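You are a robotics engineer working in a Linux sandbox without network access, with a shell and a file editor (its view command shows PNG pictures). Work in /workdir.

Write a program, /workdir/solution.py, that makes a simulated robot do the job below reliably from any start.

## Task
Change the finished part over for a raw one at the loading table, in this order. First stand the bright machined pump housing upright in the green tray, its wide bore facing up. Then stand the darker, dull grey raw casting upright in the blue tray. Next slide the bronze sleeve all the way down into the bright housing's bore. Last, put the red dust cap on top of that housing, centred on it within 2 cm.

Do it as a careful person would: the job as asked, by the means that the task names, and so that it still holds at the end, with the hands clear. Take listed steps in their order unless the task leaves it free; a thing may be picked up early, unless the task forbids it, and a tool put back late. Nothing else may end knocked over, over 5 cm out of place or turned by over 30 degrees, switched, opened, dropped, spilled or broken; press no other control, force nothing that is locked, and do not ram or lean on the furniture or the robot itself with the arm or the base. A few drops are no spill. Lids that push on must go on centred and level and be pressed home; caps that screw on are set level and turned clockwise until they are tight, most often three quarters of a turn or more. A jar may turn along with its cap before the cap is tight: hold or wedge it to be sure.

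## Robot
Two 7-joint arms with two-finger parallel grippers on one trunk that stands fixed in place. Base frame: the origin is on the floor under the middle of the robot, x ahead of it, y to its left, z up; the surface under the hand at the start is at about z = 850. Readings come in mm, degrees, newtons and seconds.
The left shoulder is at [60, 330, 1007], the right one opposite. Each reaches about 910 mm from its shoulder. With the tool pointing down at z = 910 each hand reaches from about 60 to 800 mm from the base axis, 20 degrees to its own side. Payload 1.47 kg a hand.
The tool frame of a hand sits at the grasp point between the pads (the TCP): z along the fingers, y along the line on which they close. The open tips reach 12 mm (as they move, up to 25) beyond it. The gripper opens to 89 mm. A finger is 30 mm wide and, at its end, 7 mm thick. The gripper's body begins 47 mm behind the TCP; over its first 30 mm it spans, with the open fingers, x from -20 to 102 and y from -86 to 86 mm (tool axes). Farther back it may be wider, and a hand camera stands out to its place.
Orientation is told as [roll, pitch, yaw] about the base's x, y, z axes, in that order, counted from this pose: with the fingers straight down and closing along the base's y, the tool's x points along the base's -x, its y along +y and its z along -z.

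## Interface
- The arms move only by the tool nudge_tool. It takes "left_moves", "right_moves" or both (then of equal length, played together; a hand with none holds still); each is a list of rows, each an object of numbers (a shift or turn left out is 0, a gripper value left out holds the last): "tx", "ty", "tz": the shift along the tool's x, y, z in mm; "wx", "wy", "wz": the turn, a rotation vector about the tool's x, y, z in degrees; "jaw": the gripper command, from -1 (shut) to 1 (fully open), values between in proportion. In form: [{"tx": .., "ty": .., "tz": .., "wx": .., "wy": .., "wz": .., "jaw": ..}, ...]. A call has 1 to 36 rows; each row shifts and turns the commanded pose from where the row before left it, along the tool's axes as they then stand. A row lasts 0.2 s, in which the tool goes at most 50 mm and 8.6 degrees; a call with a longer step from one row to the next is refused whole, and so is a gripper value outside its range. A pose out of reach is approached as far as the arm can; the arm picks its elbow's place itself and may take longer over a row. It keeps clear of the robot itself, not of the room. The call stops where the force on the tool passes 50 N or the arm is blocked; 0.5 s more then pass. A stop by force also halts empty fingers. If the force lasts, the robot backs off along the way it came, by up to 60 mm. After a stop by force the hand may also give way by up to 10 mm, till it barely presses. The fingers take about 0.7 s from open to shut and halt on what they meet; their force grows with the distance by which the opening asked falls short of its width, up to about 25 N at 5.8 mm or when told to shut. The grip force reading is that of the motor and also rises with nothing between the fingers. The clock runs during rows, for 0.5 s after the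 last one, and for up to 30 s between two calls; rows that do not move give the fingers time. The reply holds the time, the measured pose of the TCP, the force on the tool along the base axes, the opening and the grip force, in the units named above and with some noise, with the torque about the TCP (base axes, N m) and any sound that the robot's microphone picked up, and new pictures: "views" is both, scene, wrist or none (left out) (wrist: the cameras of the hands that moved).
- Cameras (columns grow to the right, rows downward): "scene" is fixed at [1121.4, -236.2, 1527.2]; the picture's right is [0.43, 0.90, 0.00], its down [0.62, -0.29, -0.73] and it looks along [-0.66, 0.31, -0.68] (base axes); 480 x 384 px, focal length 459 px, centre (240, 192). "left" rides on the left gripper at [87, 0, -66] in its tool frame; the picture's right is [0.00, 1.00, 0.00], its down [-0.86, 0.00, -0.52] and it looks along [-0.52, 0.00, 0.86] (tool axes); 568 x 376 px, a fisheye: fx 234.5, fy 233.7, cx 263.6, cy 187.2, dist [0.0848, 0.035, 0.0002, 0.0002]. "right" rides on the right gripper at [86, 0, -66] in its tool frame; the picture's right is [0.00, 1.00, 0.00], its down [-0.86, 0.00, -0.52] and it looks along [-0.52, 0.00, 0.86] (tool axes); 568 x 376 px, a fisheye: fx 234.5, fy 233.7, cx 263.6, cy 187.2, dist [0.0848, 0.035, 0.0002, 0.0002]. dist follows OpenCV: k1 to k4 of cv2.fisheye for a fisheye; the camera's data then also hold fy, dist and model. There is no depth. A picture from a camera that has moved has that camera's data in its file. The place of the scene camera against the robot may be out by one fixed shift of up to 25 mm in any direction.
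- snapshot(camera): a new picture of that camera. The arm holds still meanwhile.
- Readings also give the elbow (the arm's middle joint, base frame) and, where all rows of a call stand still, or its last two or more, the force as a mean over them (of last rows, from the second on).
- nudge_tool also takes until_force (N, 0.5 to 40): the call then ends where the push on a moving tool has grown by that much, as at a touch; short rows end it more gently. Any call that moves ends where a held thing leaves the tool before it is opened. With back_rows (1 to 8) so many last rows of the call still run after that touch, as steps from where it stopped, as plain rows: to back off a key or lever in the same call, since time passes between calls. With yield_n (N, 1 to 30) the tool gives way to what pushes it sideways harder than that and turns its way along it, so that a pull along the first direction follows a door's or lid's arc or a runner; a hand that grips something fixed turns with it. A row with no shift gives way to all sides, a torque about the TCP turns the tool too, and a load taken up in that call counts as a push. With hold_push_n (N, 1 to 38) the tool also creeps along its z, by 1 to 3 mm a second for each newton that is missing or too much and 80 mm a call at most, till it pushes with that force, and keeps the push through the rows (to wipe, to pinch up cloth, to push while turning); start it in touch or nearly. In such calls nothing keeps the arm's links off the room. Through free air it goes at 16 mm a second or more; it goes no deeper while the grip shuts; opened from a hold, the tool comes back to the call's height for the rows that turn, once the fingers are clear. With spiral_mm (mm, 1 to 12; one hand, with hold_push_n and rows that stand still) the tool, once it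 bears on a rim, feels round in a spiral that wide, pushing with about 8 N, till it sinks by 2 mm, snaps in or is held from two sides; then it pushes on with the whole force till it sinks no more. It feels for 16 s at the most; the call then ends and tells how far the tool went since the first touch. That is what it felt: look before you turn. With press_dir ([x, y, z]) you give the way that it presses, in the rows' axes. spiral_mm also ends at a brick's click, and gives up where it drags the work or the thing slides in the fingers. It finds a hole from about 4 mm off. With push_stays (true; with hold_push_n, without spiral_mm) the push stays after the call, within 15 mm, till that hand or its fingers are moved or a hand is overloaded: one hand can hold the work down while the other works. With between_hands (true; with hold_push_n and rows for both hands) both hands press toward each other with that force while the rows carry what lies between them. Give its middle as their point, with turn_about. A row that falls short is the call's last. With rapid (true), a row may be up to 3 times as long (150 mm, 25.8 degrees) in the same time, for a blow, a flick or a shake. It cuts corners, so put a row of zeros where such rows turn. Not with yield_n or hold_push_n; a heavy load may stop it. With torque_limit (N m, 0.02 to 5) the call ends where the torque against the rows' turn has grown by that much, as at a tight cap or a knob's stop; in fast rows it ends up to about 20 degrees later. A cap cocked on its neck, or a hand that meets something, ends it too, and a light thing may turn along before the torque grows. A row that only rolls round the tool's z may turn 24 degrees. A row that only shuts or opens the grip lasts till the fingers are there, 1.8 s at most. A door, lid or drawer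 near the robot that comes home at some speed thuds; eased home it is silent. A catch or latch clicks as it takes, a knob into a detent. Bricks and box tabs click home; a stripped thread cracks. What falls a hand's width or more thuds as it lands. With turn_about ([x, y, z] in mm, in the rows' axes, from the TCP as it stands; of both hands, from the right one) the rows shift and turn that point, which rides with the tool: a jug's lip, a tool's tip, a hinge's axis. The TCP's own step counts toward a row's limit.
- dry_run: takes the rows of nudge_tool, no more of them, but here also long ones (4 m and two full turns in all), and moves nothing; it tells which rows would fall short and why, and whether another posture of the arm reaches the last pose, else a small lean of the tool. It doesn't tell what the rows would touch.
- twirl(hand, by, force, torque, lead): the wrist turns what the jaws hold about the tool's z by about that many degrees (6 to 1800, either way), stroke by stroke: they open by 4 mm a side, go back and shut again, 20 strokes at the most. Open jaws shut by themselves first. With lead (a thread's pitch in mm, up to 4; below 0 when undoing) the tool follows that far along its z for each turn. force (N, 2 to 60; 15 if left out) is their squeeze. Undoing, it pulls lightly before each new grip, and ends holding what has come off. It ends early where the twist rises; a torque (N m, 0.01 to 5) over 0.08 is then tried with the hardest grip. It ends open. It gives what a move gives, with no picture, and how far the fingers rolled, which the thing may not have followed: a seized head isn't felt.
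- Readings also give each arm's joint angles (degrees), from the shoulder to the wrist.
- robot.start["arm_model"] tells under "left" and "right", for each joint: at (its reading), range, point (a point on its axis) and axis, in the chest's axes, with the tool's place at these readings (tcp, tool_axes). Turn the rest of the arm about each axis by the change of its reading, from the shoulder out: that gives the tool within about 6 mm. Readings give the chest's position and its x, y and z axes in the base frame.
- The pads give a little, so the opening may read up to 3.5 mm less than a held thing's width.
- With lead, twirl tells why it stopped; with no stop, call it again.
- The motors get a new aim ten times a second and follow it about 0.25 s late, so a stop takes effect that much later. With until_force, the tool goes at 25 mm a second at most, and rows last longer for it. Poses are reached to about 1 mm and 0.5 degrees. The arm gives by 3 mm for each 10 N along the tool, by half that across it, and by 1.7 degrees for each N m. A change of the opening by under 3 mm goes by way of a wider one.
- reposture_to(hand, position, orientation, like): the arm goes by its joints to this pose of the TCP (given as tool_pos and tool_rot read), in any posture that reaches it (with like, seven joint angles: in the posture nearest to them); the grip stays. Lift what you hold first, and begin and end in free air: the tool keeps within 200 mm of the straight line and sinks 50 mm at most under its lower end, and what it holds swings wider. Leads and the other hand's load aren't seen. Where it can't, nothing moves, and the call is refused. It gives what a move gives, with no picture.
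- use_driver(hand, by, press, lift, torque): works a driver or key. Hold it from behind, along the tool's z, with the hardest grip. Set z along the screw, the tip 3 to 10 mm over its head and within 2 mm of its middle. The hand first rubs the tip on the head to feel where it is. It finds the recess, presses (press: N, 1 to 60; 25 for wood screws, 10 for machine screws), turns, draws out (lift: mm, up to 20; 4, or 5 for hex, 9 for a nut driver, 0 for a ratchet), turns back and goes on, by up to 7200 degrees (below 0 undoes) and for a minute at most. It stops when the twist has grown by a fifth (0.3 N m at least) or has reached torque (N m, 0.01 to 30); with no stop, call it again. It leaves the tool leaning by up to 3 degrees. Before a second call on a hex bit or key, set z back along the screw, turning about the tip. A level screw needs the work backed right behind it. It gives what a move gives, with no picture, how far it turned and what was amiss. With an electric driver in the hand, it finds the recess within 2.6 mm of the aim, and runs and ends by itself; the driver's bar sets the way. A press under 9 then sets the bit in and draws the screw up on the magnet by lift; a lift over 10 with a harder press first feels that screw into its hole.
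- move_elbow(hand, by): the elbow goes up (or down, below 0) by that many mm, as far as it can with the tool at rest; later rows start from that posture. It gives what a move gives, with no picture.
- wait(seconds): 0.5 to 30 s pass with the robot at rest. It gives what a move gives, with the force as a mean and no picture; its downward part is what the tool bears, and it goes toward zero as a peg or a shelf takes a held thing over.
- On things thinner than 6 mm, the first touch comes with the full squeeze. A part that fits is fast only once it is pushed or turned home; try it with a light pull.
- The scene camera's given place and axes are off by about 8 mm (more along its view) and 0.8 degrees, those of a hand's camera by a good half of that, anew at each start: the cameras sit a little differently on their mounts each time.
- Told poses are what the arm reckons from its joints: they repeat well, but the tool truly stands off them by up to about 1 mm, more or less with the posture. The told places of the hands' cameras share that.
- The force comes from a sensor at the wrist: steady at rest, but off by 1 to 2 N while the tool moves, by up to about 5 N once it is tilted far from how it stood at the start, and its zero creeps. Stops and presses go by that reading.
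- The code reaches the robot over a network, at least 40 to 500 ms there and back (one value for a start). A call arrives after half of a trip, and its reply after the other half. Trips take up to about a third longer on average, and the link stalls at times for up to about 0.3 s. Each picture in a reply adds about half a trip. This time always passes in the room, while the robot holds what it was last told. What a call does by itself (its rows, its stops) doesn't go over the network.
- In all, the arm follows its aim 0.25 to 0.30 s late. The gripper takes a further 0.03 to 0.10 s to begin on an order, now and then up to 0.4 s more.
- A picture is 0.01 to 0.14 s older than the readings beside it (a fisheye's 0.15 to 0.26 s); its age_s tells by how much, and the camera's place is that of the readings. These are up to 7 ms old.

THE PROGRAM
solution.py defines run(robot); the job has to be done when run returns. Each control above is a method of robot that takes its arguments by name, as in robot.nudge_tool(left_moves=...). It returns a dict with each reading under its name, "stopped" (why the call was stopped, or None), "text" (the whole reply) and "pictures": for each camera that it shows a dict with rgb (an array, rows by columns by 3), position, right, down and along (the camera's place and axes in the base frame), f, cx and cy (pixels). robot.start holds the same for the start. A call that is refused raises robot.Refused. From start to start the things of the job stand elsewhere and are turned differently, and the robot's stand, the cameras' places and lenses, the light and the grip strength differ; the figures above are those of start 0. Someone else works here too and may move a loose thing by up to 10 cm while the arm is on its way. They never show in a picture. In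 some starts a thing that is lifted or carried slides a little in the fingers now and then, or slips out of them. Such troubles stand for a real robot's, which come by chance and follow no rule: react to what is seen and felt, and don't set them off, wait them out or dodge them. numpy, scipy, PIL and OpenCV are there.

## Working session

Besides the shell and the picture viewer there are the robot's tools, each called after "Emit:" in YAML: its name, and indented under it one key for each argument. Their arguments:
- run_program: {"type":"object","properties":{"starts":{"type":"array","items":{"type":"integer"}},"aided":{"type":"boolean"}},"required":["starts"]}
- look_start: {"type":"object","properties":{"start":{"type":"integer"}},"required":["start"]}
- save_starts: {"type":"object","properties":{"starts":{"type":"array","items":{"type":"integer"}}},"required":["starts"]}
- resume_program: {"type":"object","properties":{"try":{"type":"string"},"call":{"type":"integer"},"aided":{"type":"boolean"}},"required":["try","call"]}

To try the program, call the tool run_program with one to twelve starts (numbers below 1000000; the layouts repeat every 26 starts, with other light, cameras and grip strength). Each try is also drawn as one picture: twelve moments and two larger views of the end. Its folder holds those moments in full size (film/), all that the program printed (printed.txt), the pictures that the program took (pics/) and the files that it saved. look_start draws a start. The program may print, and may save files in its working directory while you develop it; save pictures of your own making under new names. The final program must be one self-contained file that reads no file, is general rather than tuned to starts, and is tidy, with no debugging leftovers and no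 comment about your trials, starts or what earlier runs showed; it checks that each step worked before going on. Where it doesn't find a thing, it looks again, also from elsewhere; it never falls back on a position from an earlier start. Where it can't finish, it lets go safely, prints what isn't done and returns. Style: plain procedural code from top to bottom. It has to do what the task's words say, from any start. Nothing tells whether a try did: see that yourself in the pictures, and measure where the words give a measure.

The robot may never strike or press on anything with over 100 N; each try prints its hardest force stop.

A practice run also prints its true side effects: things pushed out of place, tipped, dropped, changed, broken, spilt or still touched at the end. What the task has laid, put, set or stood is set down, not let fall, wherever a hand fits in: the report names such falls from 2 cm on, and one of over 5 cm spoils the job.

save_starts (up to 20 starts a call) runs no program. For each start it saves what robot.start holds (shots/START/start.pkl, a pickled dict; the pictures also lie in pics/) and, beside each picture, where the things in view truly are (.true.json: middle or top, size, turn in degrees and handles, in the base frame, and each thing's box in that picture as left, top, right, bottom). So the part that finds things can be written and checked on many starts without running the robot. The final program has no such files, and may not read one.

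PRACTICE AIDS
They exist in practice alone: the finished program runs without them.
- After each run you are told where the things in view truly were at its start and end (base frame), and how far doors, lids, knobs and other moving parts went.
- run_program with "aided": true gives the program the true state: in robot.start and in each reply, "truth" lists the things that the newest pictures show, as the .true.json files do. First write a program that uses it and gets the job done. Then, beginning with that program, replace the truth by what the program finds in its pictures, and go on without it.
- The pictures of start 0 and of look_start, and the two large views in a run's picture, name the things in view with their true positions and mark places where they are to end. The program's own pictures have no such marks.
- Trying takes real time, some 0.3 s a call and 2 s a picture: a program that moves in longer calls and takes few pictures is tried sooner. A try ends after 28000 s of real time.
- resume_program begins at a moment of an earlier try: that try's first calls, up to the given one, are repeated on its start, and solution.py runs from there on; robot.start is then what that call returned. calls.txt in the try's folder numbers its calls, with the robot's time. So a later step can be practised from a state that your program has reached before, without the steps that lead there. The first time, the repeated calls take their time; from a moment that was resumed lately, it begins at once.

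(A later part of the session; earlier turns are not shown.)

```bash
cd /workdir/dev && cat p_plan.py p_task.py
```

```text
# ---------------------------------------------------------------- planning

def hand_points(opening):
    """Corners of the fingers and of the gripper's body, in the tool's axes."""
    tip, inner = tip_reach(opening), opening / 2
    profile = ((inner, tip), (inner + 8, tip), (inner + 16, tip - 28), (inner + 30, tip - 45))
    fingers = [(x, side * y, z) for x in (-15, 15) for side in (-1, 1) for y, z in profile]
    return np.array(fingers + [(x, y, -47.0) for x in (-20, 40, 102) for y in range(-86, 87, 43)])


def room_for_hand(cell, tcp, axes, opening, ignore):
    """The least gap between a hand at this pose and the trays' walls or the other things."""
    points = tcp + hand_points(opening) @ axes.T
    gaps = [np.maximum(np.abs(beyond_tray(tray, points) + TRAY_WALL / 2) - TRAY_WALL / 2, points[:, 2] - TRAY_RIM)
            for tray in cell['trays'].values()]
    gaps += [np.maximum(np.linalg.norm((points - thing['centre'])[:, :2], axis=1) - THINGS[name]['spread'],
                        points[:, 2] - top_of(name, thing))
             for name, thing in cell['things'].items() if name not in ignore]
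    return float(np.min(gaps))


def strain(cell, hand, tcp, axes, opening, ignore):
    """Cost of a pose for want of reach or room; infinite where it cannot be had."""
    reach = min(reach_to_spare(hand, tcp + rise * UP, axes) for rise in (0.0, 50.0))
    gap = room_for_hand(cell, tcp, axes, opening, ignore) if reach > 3 else 0.0
    return max(0.0, 30 - reach) + 3 * max(0.0, 15 - gap) if gap > 2 else np.inf


def tipping(hand, point, angle):
    """The turn that points upright fingers outward by this angle and so brings the wrist nearer."""
    return turned(angle * unit(outward(hand, point) - 90))


def grips_on(cell, name, hand):
    """The ways to take a standing thing, each as (cost, tcp, axes, the axes with it upright).

    The heavy parts are pinched deep by their wall and line up with the fingers. The sleeve is
    taken across its top and the cap by its fin; these two stay upright in a leaning hand.
    """
    centre, turn = cell['things'][name]['centre'], cell['things'][name]['turn']
    grips = []
    if name in TWIN:
        for wall, cost in WALLS:
            tcp = centre + np.mean(THINGS[name]['circles']) * unit(turn + wall) - 8 * UP
            for side in (-90, 90):
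                axes = axes_of([turn + wall + side, 0, 0])
                grips += [(cost + 12 * tip, tcp, tipping(hand, tcp, tip) @ axes, axes) for tip in (0, 5, 10, 15)]
        return grips
    for lean in (0.0, 8.0, 16.0, 24.0):
        for heading in (turn, turn + 180) if name == 'cap' else range(0, 360, 20):
            axes = axes_of([heading, lean, 0])
            tips = centre + ((3.0 if name == 'cap' else -28.0) + 15 * np.sin(np.radians(lean))) * UP
            grips.append((1.5 * lean, tips - tip_reach(THINGS[name]['width']) * axes[:, 2], axes, axes))
    return grips


def best_plan(cell, name, spots, onto=None, limit=np.inf):
    """The easiest way for one hand to take a thing to one of the (cost, spot) pairs, or None."""
    centre, opening, rim = cell['things'][name]['centre'], THINGS[name]['jaw'], THINGS[name]['rim']
    picks = [(cost + strain(cell, hand, tcp, axes, opening, [name]), hand, tcp, axes, upright)
             for hand in SHOULDER for cost, tcp, axes, upright in grips_on(cell, name, hand)]
    picks.sort(key=lambda pick: pick[0])
    landings = [(cost + 12 * tip, spot, tip) for cost, spot in spots for tip in ((0, 3, 6) if name in TWIN else (0,))]
    best = dict(cost=limit)
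    for spot_cost, spot, tip in sorted(landings, key=lambda landing: landing[0]):
        for pick_cost, hand, tcp, axes, upright in picks:
            if spot_cost + pick_cost >= best['cost']:
                break
            if flat(spot - SHOULDER[hand]) > 800 and name in TWIN:
                continue
            lean = tipping(hand, spot, tip)
            goal = spot + rim * (lean @ UP - UP) + 48 * flat(lean @ UP) * UP
            for turn in np.arange(-180.0, 180.0, 15.0):
                spin = lean @ turned(turn * UP)
                there = goal + spin @ (tcp - centre), spin @ upright
                heading = heading_for(hand, *there)
                cost = (spot_cost + pick_cost + 0.08 * abs(heading - heading_for(hand, tcp, axes))
                        + 0.08 * abs(heading - outward(hand, spot)))
                if cost < best['cost']:
                    cost += strain(cell, hand, *there, opening, [name, onto])
                if cost < best['cost']:
                    best = dict(cost=cost, name=name, hand=hand, origin=centre, tcp=tcp, axes=axes, upright=upright,
                                spot=spot, goal=goal, end_axes=there[1], end_axis=lean @ UP, halfway=False)
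    DBG('plan', name, *([best['hand'], 'cost %.0f' % best['cost'], best['tcp'], attitude_of(best['axes']), best['spot'], attitude_of(best['end_axes'])] if 'hand' in best else []))
    return best if 'hand' in best else None


def gap_to_others(cell, name, spot):
    return min([flat(spot - thing['centre']) - THINGS[other]['spread'] - THINGS[name]['spread']
                for other, thing in cell['things'].items() if other != name], default=np.inf)


def tray_spots(cell, name, colour):
    """Free places in a tray, each as (cost, spot): the roomier and the nearer, the cheaper."""
    tray, spots = cell['trays'][colour], []
    free = TRAY_HALF - TRAY_WALL - THINGS[name]['spread']
    for x in np.linspace(7 - free[0], free[0] - 7, 9):
        for y in np.linspace(7 - free[1], free[1] - 7, 9):
            spot = standing_at(cell, name, tray['middle'] + tray['axes'] @ [x, y, 0])
            gap = gap_to_others(cell, name, spot)
            if gap > 6:
                wall = min(free[0] - abs(x), free[1] - abs(y))
                far = flat(spot - SHOULDER[nearer_hand(spot)])
                spots.append((max(0, 25 - wall) + 0.7 * max(0, 45 - gap) + 0.3 * max(0, far - 620), spot))
    return spots


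def table_spots(cell, name):
    """Bare places on the table beside the trays at which both hands can take a thing."""
    middle = np.array([450.0, 0.0, TABLE])
    view = look_at(cell, nearer_hand(cell['things'][name]['centre']), middle, 380.0, leans=(25,))
    image, seen, points = plan_view(view, middle, 330, 2.0)
    shade = np.sqrt(cv2.GaussianBlur(image, (0, 0), 1.2) + 4)
    slope = np.sqrt(sum(cv2.Sobel(shade, cv2.CV_32F, *order, scale=1 / 8) ** 2 for order in ((1, 0), (0, 1))).sum(-1))
    from_trays = np.min([beyond_tray(tray, points) for tray in cell['trays'].values()], axis=0)
    bare = seen & (slope < 0.45) & (from_trays > 0)
    labels = cv2.connectedComponents(bare.astype(np.uint8), connectivity=4)[1]
    table = labels == np.bincount(labels[bare & (from_trays < 40)], minlength=1).argmax()
    room = 2.0 * cv2.distanceTransform((table & bare).astype(np.uint8), cv2.DIST_L2, 5) - THINGS[name]['spread']
    DBGIMG('bare', image, table)
    spots = []
    for point, gap in zip(points[::8, ::8].reshape(-1, 3), room[::8, ::8].ravel()):
        spot = standing_at(cell, name, point)
        gap = min(gap, gap_to_others(cell, name, spot) - 10)
        far = max(flat(spot - shoulder) for shoulder in SHOULDER.values())
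        if gap > 0 and far < 650 and flat(spot - cell['things'][name]['centre']) > 40:
            spots.append((max(0, 20 - gap) + 0.3 * max(0, far - 590)
                          + 0.05 * flat(spot - cell['things'][name]['centre']), spot))
    return spots


def plan_for(cell, name, spots, onto=None):
    """A plan to one of the spots or, where that is hard, to a place on the table that both hands reach."""
    plan = best_plan(cell, name, spots, onto, limit=115.0)
    if plan is None and max(flat(cell['things'][name]['centre'] - shoulder) for shoulder in SHOULDER.values()) > 655:
        plan = best_plan(cell, name, table_spots(cell, name))
        if plan:
            return dict(plan, halfway=True)
    return plan or best_plan(cell, name, spots, onto)


def carry_path(cell, held, goal, end_axes):
    """Poses that bring a held thing over the goal, low and round what stands in the way."""
    hand, name = held['hand'], held['name']
    tcp, axes = tool(cell, hand)
    start = tcp + axes @ held['centre']
    first = np.array([heading_for(hand, tcp, axes), *attitude_of(axes)[1:]])
    last = np.array([heading_for(hand, goal - end_axes @ held['centre'], end_axes), *attitude_of(end_axes)[1:]])
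    way = at_height(goal - start, 0.0)
    share = np.linspace(0.0, 1.0, 25)
    attitudes = [axes_of(first + part * (last - first)) for part in share]
    dip = np.array([48 * flat(axes @ held['axis']) for axes in attitudes])
    best = (np.inf, None)
    for bow in (0, 40, -40, 80, -80, 120, -120, 150, -150, 180, -180):
        for inset in (0.3, 0.12, 0.02):
            aside = bow * unit(bearing(way) + 90)
            corners = np.array([start, start + inset * way + aside, start + (1 - inset) * way + aside, start + way])
            lengths = np.append(0.0, np.cumsum(np.linalg.norm(np.diff(corners, axis=0), axis=1) + 1e-6))
            run_up = share * lengths[-1]
            points = np.array([np.interp(run_up, lengths, column) for column in corners.T]).T
            below = np.full(len(share), TRAY_RIM)
            for other, thing in cell['things'].items():
                near = np.linalg.norm((points - thing['centre'])[:, :2], axis=1) < THINGS[other]['spread'] + 70
                if other != name:
                    below[near] = np.maximum(below[near], top_of(other, thing))
            below = (below - np.maximum(np.abs(run_up - run_up[:, None]) - run_up[1], 0)).max(1)
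            points[:, 2] = below + CARRY_GAP + THINGS[name]['rim'] + dip
            poses = [(point - axes @ held['centre'], axes) for point, axes in zip(points, attitudes)]
            reach = min(reach_to_spare(hand, *pose) for pose in poses)
            cost = lengths[-1] * (1 + 0.08 * (below - TRAY_RIM).mean()) + 100 * max(0.0, 5 - reach)
            if cost < best[0]:
                best = cost, poses
    return best[1]


# ---------------------------------------------------------------- handling

def rise(cell, hand, by, pace=25.0):
    tcp, axes = tool(cell, hand)
    return move(cell, hand, [(tcp + by * UP, axes)], pace)


def let_go(cell, hand, opening):
    """Open the fingers and lift them clear."""
    set_jaw(cell, hand, opening)
    rise(cell, hand, max(clear_height(cell) - tool(cell, hand)[0][2], 5.0))


def still_held(cell, held):
    """Tells whether a thing is still in the fingers, and notes where it has slid in them."""
    view = look(cell, held['hand'])
    if reading(cell, held['hand'], 'opening') < THINGS[held['name']]['width'] - 4.5:
        return False
    tcp, axes = tool(cell, held['hand'])
    centre, axis = tcp + axes @ held['centre'], axes @ held['axis']
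    fits = [fit_face([view], face_outline(held['name']), centre - slide * axis, axis, (3, 3, 4))
            for slide in (0, 3, 6, 9, 12, 16, 20)]
    face = max(fits, key=lambda fit: fit['share'])
    DBG('held', held['name'], np.array([f['share'] * 10 for f in fits]), 'moved', face['centre'] - centre, 'tilt', np.degrees(face['axis'][:2]), 'at', face['centre'])
    if face['share'] > 0.45 and (np.linalg.norm(face['centre'] - centre) > 3 or flat(face['axis'] - axis) > 0.05):
        held.update(centre=axes.T @ (face['centre'] - tcp), axis=axes.T @ face['axis'])
    return True


def pick_up(cell, plan):
    """Take a thing as planned and lift it a little; gives how it is held, or None."""
    name, hand, axes = plan['name'], plan['hand'], plan['axes']
    opening, before = THINGS[name]['jaw'], cell['things'][name]
    hover = top_of(name, before) + 12 + tip_reach(opening) + 15 * abs(axes[2, 0])
    travel(cell, hand, at_height(plan['tcp'], hover), axes, jaw=opening)
    if not notice(cell, look(cell, hand), name, before['centre'], 20.0, 0.2):
        return None
    centre = cell['things'][name]['centre']
    cell['things'][name]['turn'] = before['turn']
    if flat(centre - before['centre']) > 8:
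        return None
    tcp = plan['tcp'] + centre - plan['origin']
    if move(cell, hand, [(at_height(tcp, hover), axes), (tcp, axes)], pace=4.0, until_force=7.0):
        let_go(cell, hand, opening)
        return None
    tcp, axes = tool(cell, hand)
    held = dict(plan, centre=axes.T @ (centre - tcp), axis=plan['upright'].T @ UP)
    if name == 'sleeve':
        held['centre'][1] = 0.0
    width = set_jaw(cell, hand, 0.0)
    if not -4.5 < width - THINGS[name]['width'] < (22 if name in TWIN else 3):
        let_go(cell, hand, opening)
        return None
    gripped = held['centre']
    if rise(cell, hand, 15.0, pace=5.0) or not still_held(cell, held):
        let_go(cell, hand, opening)
        return None
    if np.linalg.norm(held['centre'] - gripped) > 6:
        DBG('regrip')
        move(cell, hand, [(tcp, axes)], pace=2.5, until_force=2.0)
        let_go(cell, hand, opening)
        return None
    return held


def carry(cell, held, goal, end_axes):
    """Bring a held thing over the goal; tells whether it is still in the fingers."""
    poses = carry_path(cell, held, goal, end_axes)
    stopped = move(cell, held['hand'], poses, pace=22.0)
    if not stopped and still_held(cell, held):
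        return True
    print('The %s did not get there: %s' % (held['name'], stopped))
    tcp, axes = tool(cell, held['hand'])
    cell['things'][held['name']]['centre'] = standing_at(cell, held['name'], tcp + axes @ held['centre'])
    let_go(cell, held['hand'], THINGS[held['name']]['jaw'])
    return False


def pose_for(held, goal):
    """The pose, near the planned one, at which a held thing stands as planned with its face at the goal."""
    axes = turned(np.degrees(np.cross(held['end_axes'] @ held['axis'], held['end_axis']))) @ held['end_axes']
    return goal - axes @ held['centre'], axes


def lower(cell, held, goal, force=4.0):
    """Lower a held thing toward a goal till it bears; gives how far above the goal it stopped."""
    hand = held['hand']
    tcp, axes = pose_for(held, goal)
    move(cell, hand, [(at_height(tcp, tool(cell, hand)[0][2]), axes)], pace=20.0)
    move(cell, hand, [(tcp - 10 * UP, axes)], pace=2.5, until_force=force)
    return tool(cell, hand)[0][2] - tcp[2]


def put_back(cell, held):
    """Stand a held thing where it was taken from."""
    name = held['name']
    held = dict(held, end_axes=held['axes'], end_axis=held['axes'] @ held['upright'].T @ UP)
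    rise(cell, held['hand'], 15.0, pace=5.0)
    if carry(cell, held, held['origin'], held['end_axes']):
        lower(cell, held, held['origin'])
        let_go(cell, held['hand'], THINGS[name]['jaw'])


def transfer(cell, plan):
    """Take a thing to the planned spot and set it down, or back where something is in the way."""
    name = plan['name']
    held = pick_up(cell, plan)
    if held is None or not carry(cell, held, plan['goal'], plan['end_axes']):
        return
    short = lower(cell, held, plan['goal'])
    DBG('lowered', name, 'short %.1f' % short)
    if short > 20:
        put_back(cell, held)
        return
    let_go(cell, held['hand'], THINGS[name]['jaw'])
    cell['things'][name]['centre'] = plan['spot']


def bring_to_housing(cell, name):
    """Fetch the sleeve or the cap and hold it beside the housing's top; gives how it is held, or None."""
    if not locate(cell, name):
        return None
    above = THINGS[name]['rim'] * UP
    plan = plan_for(cell, name, [(0.0, cell['things']['housing']['centre'] + above)], 'housing')
    if plan is None or plan['halfway']:
        if plan:
            transfer(cell, plan)
        return None
    held = pick_up(cell, plan)
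    back = 70 * unit(bearing(plan['end_axes'][:, 0]))
    if held is None or not carry(cell, held, plan['spot'] - back, plan['end_axes']):
        return None
    view = view_in(cell, cell['reply'], held['hand'])
    if not any(notice(cell, view, 'housing', plan['spot'], half, 0.2) for half in (30.0, 110.0)):
        put_back(cell, held)
        return None
    return held


# ---------------------------------------------------------------- the sleeve

def bear_down(cell, held, force, rows=(), rest=3, **options):
    """Push along a held thing's axis with this force while the rows play."""
    nudge(cell, held['hand'], list(rows) + [{'tz': 0.0}] * rest, hold_push_n=force,
          press_dir=[-float(part) for part in held['axis']], **options)


def measure_on_face(cell, held):
    """Rest the sleeve on the housing, a little toward the camera, and measure both in one picture.

    The camera's errors are then the same for both. Gives the bore's centre and, in the tool's
    axes, the middle of the sleeve's foot; None where the picture does not show them.
    """
    hand, housing = held['hand'], cell['things']['housing']
    heading = bearing(held['end_axes'][:, 0])
    if abs(lower(cell, held, housing['centre'] + 4 * unit(heading) + 54 * UP, force=1.5)) > 8:
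        return None
    bear_down(cell, held, 2.5, views='wrist')
    view = view_in(cell, cell['reply'], hand)
    tcp, axes = tool(cell, hand)
    foot = at_height(tcp + axes @ (held['centre'] - 54 * held['axis']), housing['centre'][2])
    flange = heading + np.arange(-100.0, 101.0, 2.0)
    flange = flange[np.abs(wrap(flange[:, None] - LUGS - housing['turn'])).min(1) > 9]
    in_sight = np.degrees(np.arccos(37.0 / max(flat(view['position'] - foot), 42.0))) - 8
    edge = heading + np.arange(-in_sight, in_sight, 2.0)
    bore, foot = (fit_face([view], (np.full(len(arc), radius), np.zeros(len(arc)), arc), centre, play=(50, 0.01, 0.01))
                  for arc, radius, centre in ((flange, 47.6, housing['centre']), (edge, 36.9, foot)))
    DBG('on face', 'H', bore['centre'], bore['radii'], '%.2f' % bore['share'], 'S', axes.T @ (foot['centre'] - tcp), foot['radii'], '%.2f' % foot['share'], 'expected', held['centre'] - 54 * held['axis'])
    if min(bore['share'], foot['share']) < 0.6:
        return None
    return bore['centre'], axes.T @ (foot['centre'] - tcp)


def foot_at(cell, held, foot):
    tcp, axes = tool(cell, held['hand'])
    return tcp + axes @ foot


def start_in_bore(cell, held, bore, foot):
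    """Dip the tilted sleeve's low edge into the bore, draw it against the wall and straighten it.

    The fit is closer than the arm can aim; this way the bore's own edge centres the sleeve.
    """
    hand, level = held['hand'], pose_for(held, bore)[1]
    ahead = unit(bearing(level[:, 0]))
    tilt = max((ENTRY_TILT * ahead, -ENTRY_TILT * ahead),
               key=lambda tilt: reach_to_spare(hand, bore - turned(tilt) @ level @ foot, turned(tilt) @ level))
    axes, low = turned(tilt) @ level, np.cross(tilt, UP) / ENTRY_TILT
    side = 0.0
    for step in (0.0, 1.1, -1.1, 2.2, -2.2):
        dipped = bore + step * side * ahead - axes @ foot - 3.0 * low + UP
        rise(cell, hand, 9.0, pace=3.0)
        move(cell, hand, [(dipped + 9 * UP, axes)], pace=3.0)
        nudge(cell, hand, [{'tz': 0.0}] * 3)
        free = reading(cell, hand, 'contact_force')
        move(cell, hand, [(dipped, axes)], pace=3.0)
        DBG('dip', (foot_at(cell, held, foot) - bore) @ np.array([ahead, low, UP]).T)
        bear_down(cell, held, 2.5, [{'tz': 0.0}] * 3 + [row_of(axes, 0.95 * low)] * 4)
        off, push = foot_at(cell, held, foot) - bore, reading(cell, hand, 'contact_force') - free
        DBG('wall', off @ np.array([ahead, low, UP]).T, 'F', push @ np.array([ahead, low, UP]).T)
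        if off[2] < 0.3:
            bear_down(cell, held, 4.0, [row_of(axes, turn=-tilt / 10)] * 10, turn_about=[float(part) for part in foot])
            bear_down(cell, held, 6.0)
            DBG('straight', (foot_at(cell, held, foot) - bore) @ np.array([ahead, low, UP]).T, 'F', (reading(cell, hand, 'contact_force') - free) @ np.array([ahead, low, UP]).T)
            if foot_at(cell, held, foot)[2] < bore[2] - 2.0:
                return True
        side = side or np.copysign(1.0, push @ ahead)
    return False


def slide_down(cell, held, bore, foot):
    """Push the started sleeve on till the fingertips meet the housing, rocking it where it binds; then let go."""
    hand = held['hand']
    axes = tool(cell, hand)[1]
    ahead = unit(bearing(axes[:, 0]))
    ahead *= np.copysign(1.0, (bore - foot_at(cell, held, foot)) @ ahead)
    rocks, rock = [2.2, -4.4, 2.2], 0.0
    for _ in range(8):
        before = tool(cell, hand)[0][2]
        bear_down(cell, held, 10.0, [row_of(axes, rock * ahead)], rest=7)
        tcp = tool(cell, hand)[0]
        DBG('slid', rock, foot_at(cell, held, foot) - bore, 'F', reading(cell, hand, 'contact_force'))
        binds = before - tcp[2] < 1.5
        if tcp[2] - tip_drop(axes, THINGS['sleeve']['width']) < bore[2] + 3 or (binds and not rocks):
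            break
        rock = rocks.pop(0) if binds else 0.0
    cell['things']['sleeve']['centre'] = foot_at(cell, held, foot) + 54 * UP
    nudge(cell, hand, [row_of(axes, 3.0 * UP)])
    let_go(cell, hand, THINGS['sleeve']['jaw'])


def on_housing(cell, name, rises):
    """Look at the housing from above for the sleeve or the cap at about these heights over its face."""
    centre = cell['things']['housing']['centre']
    view = look_at(cell, nearer_hand(centre), centre + rises[0] * UP, 170.0)
    if view is None:
        return None
    faces = []
    for height in rises:
        score, found = best_rings(view, name, centre + height * UP, 30.0, 1.0)[0]
        if score > 0.3:
            faces.append(fit_face([view], face_outline(name), found, play=(50, 8, 1.0)))
    face = max(faces, key=lambda face: face['share'], default=None)
    DBG('on housing', name, face and (face['centre'] - centre, np.degrees(face['axis'][:2]), face['share']))
    return face if face and face['share'] > 0.45 else None


def press_home(cell, held):
    """Press on the sleeve's rim with both fingertips till it is felt to be down; tells whether it is."""
    hand = held['hand']
    for swing in (0.0, 90.0, -90.0, 180.0, 0.0):
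        face = on_housing(cell, 'sleeve', (0, 10, 20, 30, 40, 50)) if locate(cell, 'housing') else None
        if face is None:
            return False
        cell['things']['sleeve'] = dict(centre=face['centre'], turn=0.0)
        centre = cell['things']['housing']['centre']
        axes = turned(swing * UP) @ held['end_axes']
        tcp = at_height(centre - tip_reach(60.0) * axes[:, 2], centre[2] + tip_drop(axes, 60.0))
        if reach_to_spare(hand, tcp, axes) < 3:
            continue
        travel(cell, hand, at_height(tcp, clear_height(cell)), axes, jaw=60.0)
        move(cell, hand, [(tcp - 4 * UP, axes)], pace=4.0, until_force=10.0)
        proud = tool(cell, hand)[0][2] - tcp[2]
        DBG('pressed home %.1f' % proud)
        rise(cell, hand, 20.0)
        if -2.5 < proud < 4.5:
            cell['things']['sleeve']['centre'] = centre + proud * UP
            return True
    return False


# ---------------------------------------------------------------- the job

def stands_in(cell, name, colour):
    return beyond_tray(cell['trays'][colour], cell['things'][name]['centre']) < -TRAY_WALL - 45


def stand_in_tray(cell, name, colour):
    """Stand a part upright in a tray, by way of the table where one hand cannot do it alone."""
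    for _ in range(ATTEMPTS):
        if not (locate_tray(cell, colour) and locate(cell, name)):
            return False
        if stands_in(cell, name, colour):
            return True
        plan = plan_for(cell, name, tray_spots(cell, name, colour))
        if plan is None:
            return False
        transfer(cell, plan)
    return False


def fit_sleeve(cell):
    for _ in range(ATTEMPTS):
        if not locate(cell, 'housing'):
            return False
        held = bring_to_housing(cell, 'sleeve')
        if held is None:
            continue
        measured = measure_on_face(cell, held)
        if measured is None or not start_in_bore(cell, held, *measured):
            put_back(cell, held)
            continue
        slide_down(cell, held, *measured)
        if press_home(cell, held):
            return True
    return False


def fit_cap(cell):
    for _ in range(ATTEMPTS):
        if not locate(cell, 'housing'):
            return False
        held = bring_to_housing(cell, 'cap')
        if held is None:
            continue
        goal = cell['things']['housing']['centre'] + (THINGS['cap']['rim'] + 2) * UP
        short = lower(cell, held, goal, force=3.0)
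        DBG('cap short %.1f' % short)
        cell['things']['cap']['centre'] = goal
        let_go(cell, held['hand'], THINGS['cap']['jaw'])
        face = on_housing(cell, 'cap', (15, 8, 22))
        if face and np.linalg.norm(face['centre'] - goal) < 10:
            return True
    return False


def run(robot):
    cell = dict(robot=robot, reply=robot.start, mount={}, things={}, trays={})
    for hand in ('right', 'left'):
        calibrate(cell, hand)
    done = (stand_in_tray(cell, 'housing', 'green') and stand_in_tray(cell, 'casting', 'blue')
            and fit_sleeve(cell) and fit_cap(cell))
    for hand in SHOULDER:
        park(cell, hand)
    print('done', done)
```

```bash
cd /workdir/dev && cat p_log.py tv.py sm.py build.sh; ls ../runs | tail -30; ls ../shots | head -40
```

```text
import pickle as _pk, time as _tm
np.set_printoptions(suppress=True, legacy='1.25', precision=1, linewidth=200)
def DBG(*a): open('trace.txt', 'a').write('   # ' + ' '.join(str(x) for x in a) + '\n')
def DBGIMG(n, image, mask): cv2.imwrite(n + '%d.png' % _tm.time(), np.hstack([np.clip(image, 0, 255)[:, :, ::-1], np.repeat(mask[..., None], 3, 2) * 255]).astype(np.uint8))
class _Spy:
    def __init__(self, robot): self._r = robot; self.start = robot.start; self.Refused = robot.Refused; self.n = 0
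    def __getattr__(self, name):
        def call(**kw):
            r = getattr(self._r, name)(**kw); self.n += 1
            import sys
            f = sys._getframe(1); st = []
            while f and f.f_code.co_name != 'run': st.append(f.f_code.co_name); f = f.f_back
            tag = '<'.join(s for s in st if s not in ('nudge', '<lambda>', '<genexpr>', 'move', 'go_over', 'stand_in_tray', 'transfer', 'bring_over_housing'))[:34]
            h = 'left' if 'left_moves' in kw or kw.get('hand') == 'left' else 'right'
            if 'clock' in r:
                p, R = pose_in(r, h)
                open('trace.txt', 'a').write('%d t%.0f %s %s %s %s F%s M%s op%.1f/%.0f el%.0f J%s %s\n' % (self.n, r['clock'], tag, h[0], p, attitude_of(R), r[h + '_contact_force'], r[h + '_moment'], r[h + '_opening'], r[h + '_finger_force'], r[h + '_elbow'][2], np.round(r[h + '_joint angles']).astype(int), ' '.join(l for l in r['text'].split('\n') if ': ' not in l[:26] and 'allow a turn' not in l or 'sound' in l or 'stopped' in l)))
            if r.get('pictures'):
                _pk.dump(dict(r, tag=tag), open('v%03d.pkl' % self.n, 'wb'))
                for t in r.get('truth', []):
                    if t['name'] in ('machined pump housing', 'raw casting', 'bronze sleeve', 'dust cap', 'green parts tray', 'blue parts tray'):
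                        key = t['name']; val = (t.get('centre') or t['top'], t.get('yaw'), t.get('tilt'))
                        if _SEEN.get(key) != val: _SEEN[key] = val; open('trace.txt', 'a').write('      TRUE %s %s\n' % (t['name'], val))
            return r
        return call
_SEEN = {}
_run = run
_calibrate = calibrate
def calibrate(cell, hand):
    _calibrate(cell, hand); _pk.dump(cell['mount'], open('mount.pkl', 'wb'))
def run(robot):
    _run(_Spy(robot))
import pickle, json, sys, time, glob, re
for f in ('p_head','p_see','p_move','p_find','p_plan','p_task'): exec(open('/workdir/dev/%s.py'%f).read())
np.set_printoptions(suppress=True, precision=2, linewidth=200)
def DBG(*a): print('   #', *a)
FULL = {'housing': 'machined pump housing', 'casting': 'raw casting', 'sleeve': 'bronze sleeve', 'cap': 'dust cap'}
def mounts(d):
    import os
    return pickle.load(open(d + '/mount.pkl', 'rb')) if os.path.exists(d + '/mount.pkl') else {m[0]: np.array(m[1].split(), float) for m in re.findall(r'# mount (\w+) \w+ \[(.*)\]', open(d + '/trace.txt').read())}
def loadv(f, mount=None):
    if mount is None: mount = mounts(f.rsplit('/', 1)[0])
    r = pickle.load(open(f, 'rb')); h = [k for k in r['pictures'] if k != 'scene'][0]
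    v = view_in(dict(mount=mount), r, h); v['truth'] = {t['name']: t for t in r.get('truth', [])}; v['reply'] = r
    return v
def true_face(v, n):
    t = v['truth'].get(FULL[n])
    if t is None: return None
    c = at_height(t['centre'], t['foot_top_z'][0] + THINGS[n]['rim'])
    return c + (3.2 * unit(t['yaw'] + 90 + 15.) if n in ('housing', 'casting') else 0)
def draw(v, pts=(), k=2):
    a = np.clip(v['image'], 0, 255).astype(np.uint8)[:, :, ::-1].copy()
    a[v['free'] < .5] = a[v['free'] < .5] // 2 + np.array([0, 0, 60], np.uint8)
    a = cv2.resize(a, None, fx=k, fy=k, interpolation=cv2.INTER_CUBIC)
    for P in pts:
        for p in project(v, P): cv2.circle(a, tuple(np.round((p + .5) * k - .5).astype(int).tolist()), 1, (0, 255, 0), -1)
    return a
import sys, glob, re
pat = re.compile(sys.argv[2]) if len(sys.argv) > 2 else None
for d in sorted(glob.glob('../runs/%s*' % sys.argv[1])):
    print('==', d[8:], open(d + '/printed.txt').read().strip().replace('\n', ' | ')[-300:])
    try: L = open(d + '/trace.txt').read().split('\n')
    except Exception: continue
    if pat:
        for l in L:
            if pat.search(l): print(l[:200])
#!/bin/bash
cd /workdir/dev
cat p_head.py p_see.py p_move.py p_find.py p_plan.py p_task.py ${1:-} p_log.py > ../solution.py
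python -m py_compile ../solution.py
009_start0
010_start0
011_start0
012_start0
013_start0
014_start0
015_start0
016_start0
017_start0
018_start1
018_start2
018_start3
018_start4
018_start5
018_start6
018_start7
018_start9
019_start3
020_start10
020_start11
020_start12
020_start13
020_start14
020_start15
020_start16
020_start17
020_start18
020_start19
020_start20
020_start3
0
1
10
11
12
13
14
15
16
17
18
19
2
20
21
22
23
24
25
3
4
5
6
7
8
9
```

```bash
cd /workdir/dev && grep -n -E "on face|held sleeve|wall|straight|dip|plan sleeve|TRUE bronze" ../runs/020_start10/trace.txt | cut -c1-220 | head -70; echo; grep -n -E "on face|held sleeve|wall|straight|dip|plan sleeve|TRUE bronze" ../runs/020_start16/trace.txt | cut -c1-220 | head -70
```

```text
8:      TRUE bronze sleeve ([320.0, -63.0, 877.0], 105.0, 0)
149:   # plan sleeve left cost 0 [320.4 -63.  893.3] [-20.  -0.   0.] [629.9 178.6 996. ] [-20.  -0.   0.]
158:      TRUE bronze sleeve ([320.0, -63.0, 892.0], 105.0, 0)
159:   # held sleeve [8.  5.5 2.9 1.4 1.5 0.2 0.2] moved [-0.8  0.3 -1.6] tilt [ 0.4 -0.5] at [318.3 -62.9 917.4]
162:      TRUE bronze sleeve ([565.0, 204.0, 990.0], 105.0, 0)
163:   # held sleeve [6.8 4.3 3.3 0.8 0.3 0.2 0.2] moved [-0.4  0.1 -1.3] tilt [ 0.1 -0.4] at [ 564.2  203.4 1016. ]
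168:      TRUE bronze sleeve ([634.0, 177.0, 969.0], 105.0, 1)
169:   # on face H [629.6 178.6 942. ] [47.4] 0.98 S [-0.1  0.5 42.6] [36.9] 1.00 expected [-0.4  0.  42.2]
174:   # dip [ 0.2 -3.3  2.3]
176:   # wall [ 0.1 -1.1  1.9] F [ 2.6 -1.   3.3]
181:   # dip [ 0.2 -2.8  3.3]
183:   # wall [-0.  -1.2  3.1] F [-2.3 -2.3  2.6]
188:   # dip [ 0.5 -3.3  3.1]
190:   # wall [-0.4 -0.8  3. ] F [ 2.2 -1.8  2.7]
195:   # dip [ 1.5 -4.3  3.9]
197:   # wall [ 1.  -1.   3.6] F [-2.7 -2.2  3. ]
202:   # dip [-0.8 -3.5  3.9]
204:   # wall [-1.9 -1.   3.6] F [ 1.6 -2.8  3. ]
209:      TRUE bronze sleeve ([319.0, -61.0, 929.0], 105.0, 4)
210:   # held sleeve [3.4 5.2 5.2 4.2 3.8 1.2 1.7] moved [-4.   0.7 -8.2] tilt [ 2.2 -0.9] at [315.  -60.9 953.6]
217:      TRUE bronze sleeve ([327.0, -65.0, 877.0], 105.0, 0)
223:   # plan sleeve left cost 0 [327.1 -65.1 893.3] [-20.  -0.   0.] [627.3 176.8 996. ] [-20.  -0.   0.]
232:      TRUE bronze sleeve ([327.0, -65.0, 892.0], 105.0, 0)
233:   # held sleeve [7.7 4.1 3.1 1.2 1.5 0.5 0.2] moved [-0.5  0.2 -1.5] tilt [ 0.2 -0.5] at [326.  -64.8 917.7]
236:      TRUE bronze sleeve ([562.0, 200.0, 989.0], 105.0, 0)
237:   # held sleeve [4.1 7.4 3.9 3.1 0.8 0.2 0.2] moved [-0.3  0.2 -4.1] tilt [ 0.  -0.5] at [ 560.7  200.3 1015.2]
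242:      TRUE bronze sleeve ([633.0, 175.0, 969.0], 105.0, 0)
243:   # on face H [626.9 177.1 942. ] [47.5] 1.00 S [-0.1  0.2 45.6] [36.9] 0.96 expected [-1.2 -0.3 46.4]
248:   # dip [-0.3 -3.4  1. ]
250:   # wall [ 0.3 -0.7 -1.3] F [ 2.7 -1.   2.1]
253:   # straight [-1.1 -0.  -2.6] F [-3.8  1.6  5.3]
263:      TRUE bronze sleeve ([627.0, 177.0, 917.0], 105.0, 0)

8:      TRUE bronze sleeve ([472.0, 45.0, 877.0], -50.0, 0)
193:   # plan sleeve left cost 27 [467.2  47.1 896.8] [-20.  16.   0.] [728.5  91.4 996. ] [-20.  16.   0.]
201:      TRUE bronze sleeve ([472.0, 45.0, 891.0], -50.0, 0)
202:   # held sleeve [8.3 8.3 5.6 4.2 1.2 1.3 1.3] moved [-0.3  0.1 -0.8] tilt [ 0.3 -0.2] at [470.6  45.  917.5]
205:      TRUE bronze sleeve ([663.0, 115.0, 992.0], -50.0, 1)
206:   # held sleeve [7.7 7.8 4.3 3.8 1.2 1.1 1.1] moved [-0.2  0.  -0.7] tilt [-0.3 -0.4] at [ 662.3  115.9 1018.1]
211:      TRUE bronze sleeve ([733.0, 90.0, 969.0], -50.0, 0)
212:   # on face H [728.3  91.9 942. ] [47.4] 0.82 S [-7.5 -0.3 46.7] [36.9] 1.00 expected [-8.2  0.  47.1]
217:   # dip [-0.2 -3.2  1.5]
219:   # wall [ 0.3 -0.6  0.7] F [ 2.5 -1.4  1.2]
224:   # dip [ 1.5 -2.8  1.8]
226:   # wall [0.8 0.1 0.4] F [-0.5 -1.5  1.4]
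231:   # dip [-0.8 -3.   2.6]
233:   # wall [-0.8  0.2  1.2] F [ 0.6 -2.2  0.6]
238:   # dip [ 2.4 -2.8  3.1]
240:   # wall [ 1.7 -0.6  3. ] F [-1.6 -2.7  2. ]
245:   # dip [-1.  -3.3  3.5]
247:   # wall [-1.4  0.6  3. ] F [2.5 0.2 1.5]
252:      TRUE bronze sleeve ([474.0, 46.0, 933.0], -50.0, 6)
253:   # held sleeve [3.2 5.2 2.1 1.9 0.7 0.7 0.8] moved [ 1.7 -0.6  0.6] tilt [-2.9  1.1] at [473.8  45.9 961.4]
260:      TRUE bronze sleeve ([469.0, 46.0, 877.0], -50.0, 0)
265:   # plan sleeve left cost 27 [464.2  47.8 896.8] [-20.  16.   0.] [728.5  90.4 996. ] [-20.  16.   0.]
273:      TRUE bronze sleeve ([470.0, 46.0, 891.0], -50.0, 0)
274:   # held sleeve [8.3 8.2 5.3 5.5 1.4 1.3 1.4] moved [-0.3  0.2 -1.9] tilt [ 0.4 -0.3] at [468.9  46.7 917.4]
277:      TRUE bronze sleeve ([663.0, 114.0, 990.0], -50.0, 0)
278:   # held sleeve [7.8 7.8 4.5 4.4 1.1 1.3 0.9] moved [-0.3  0.1 -1.7] tilt [0.1 0.1] at [ 661.8  114.8 1016.2]
283:      TRUE bronze sleeve ([733.0, 89.0, 969.0], -50.0, 0)
284:   # on face H [728.8  90.8 942. ] [47.3] 0.78 S [-7.8 -0.1 46.1] [36.9] 1.00 expected [-7.9  0.  45.7]
289:   # dip [ 0.6 -3.2  1.3]
291:   # wall [ 0.1 -0.1 -0.7] F [-1.  -0.4  2. ]
294:   # straight [ -0.    0.2 -11.7] F [-1.  -0.2 -0.6]
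302:      TRUE bronze sleeve ([729.0, 90.0, 917.0], -50.0, 0)
```

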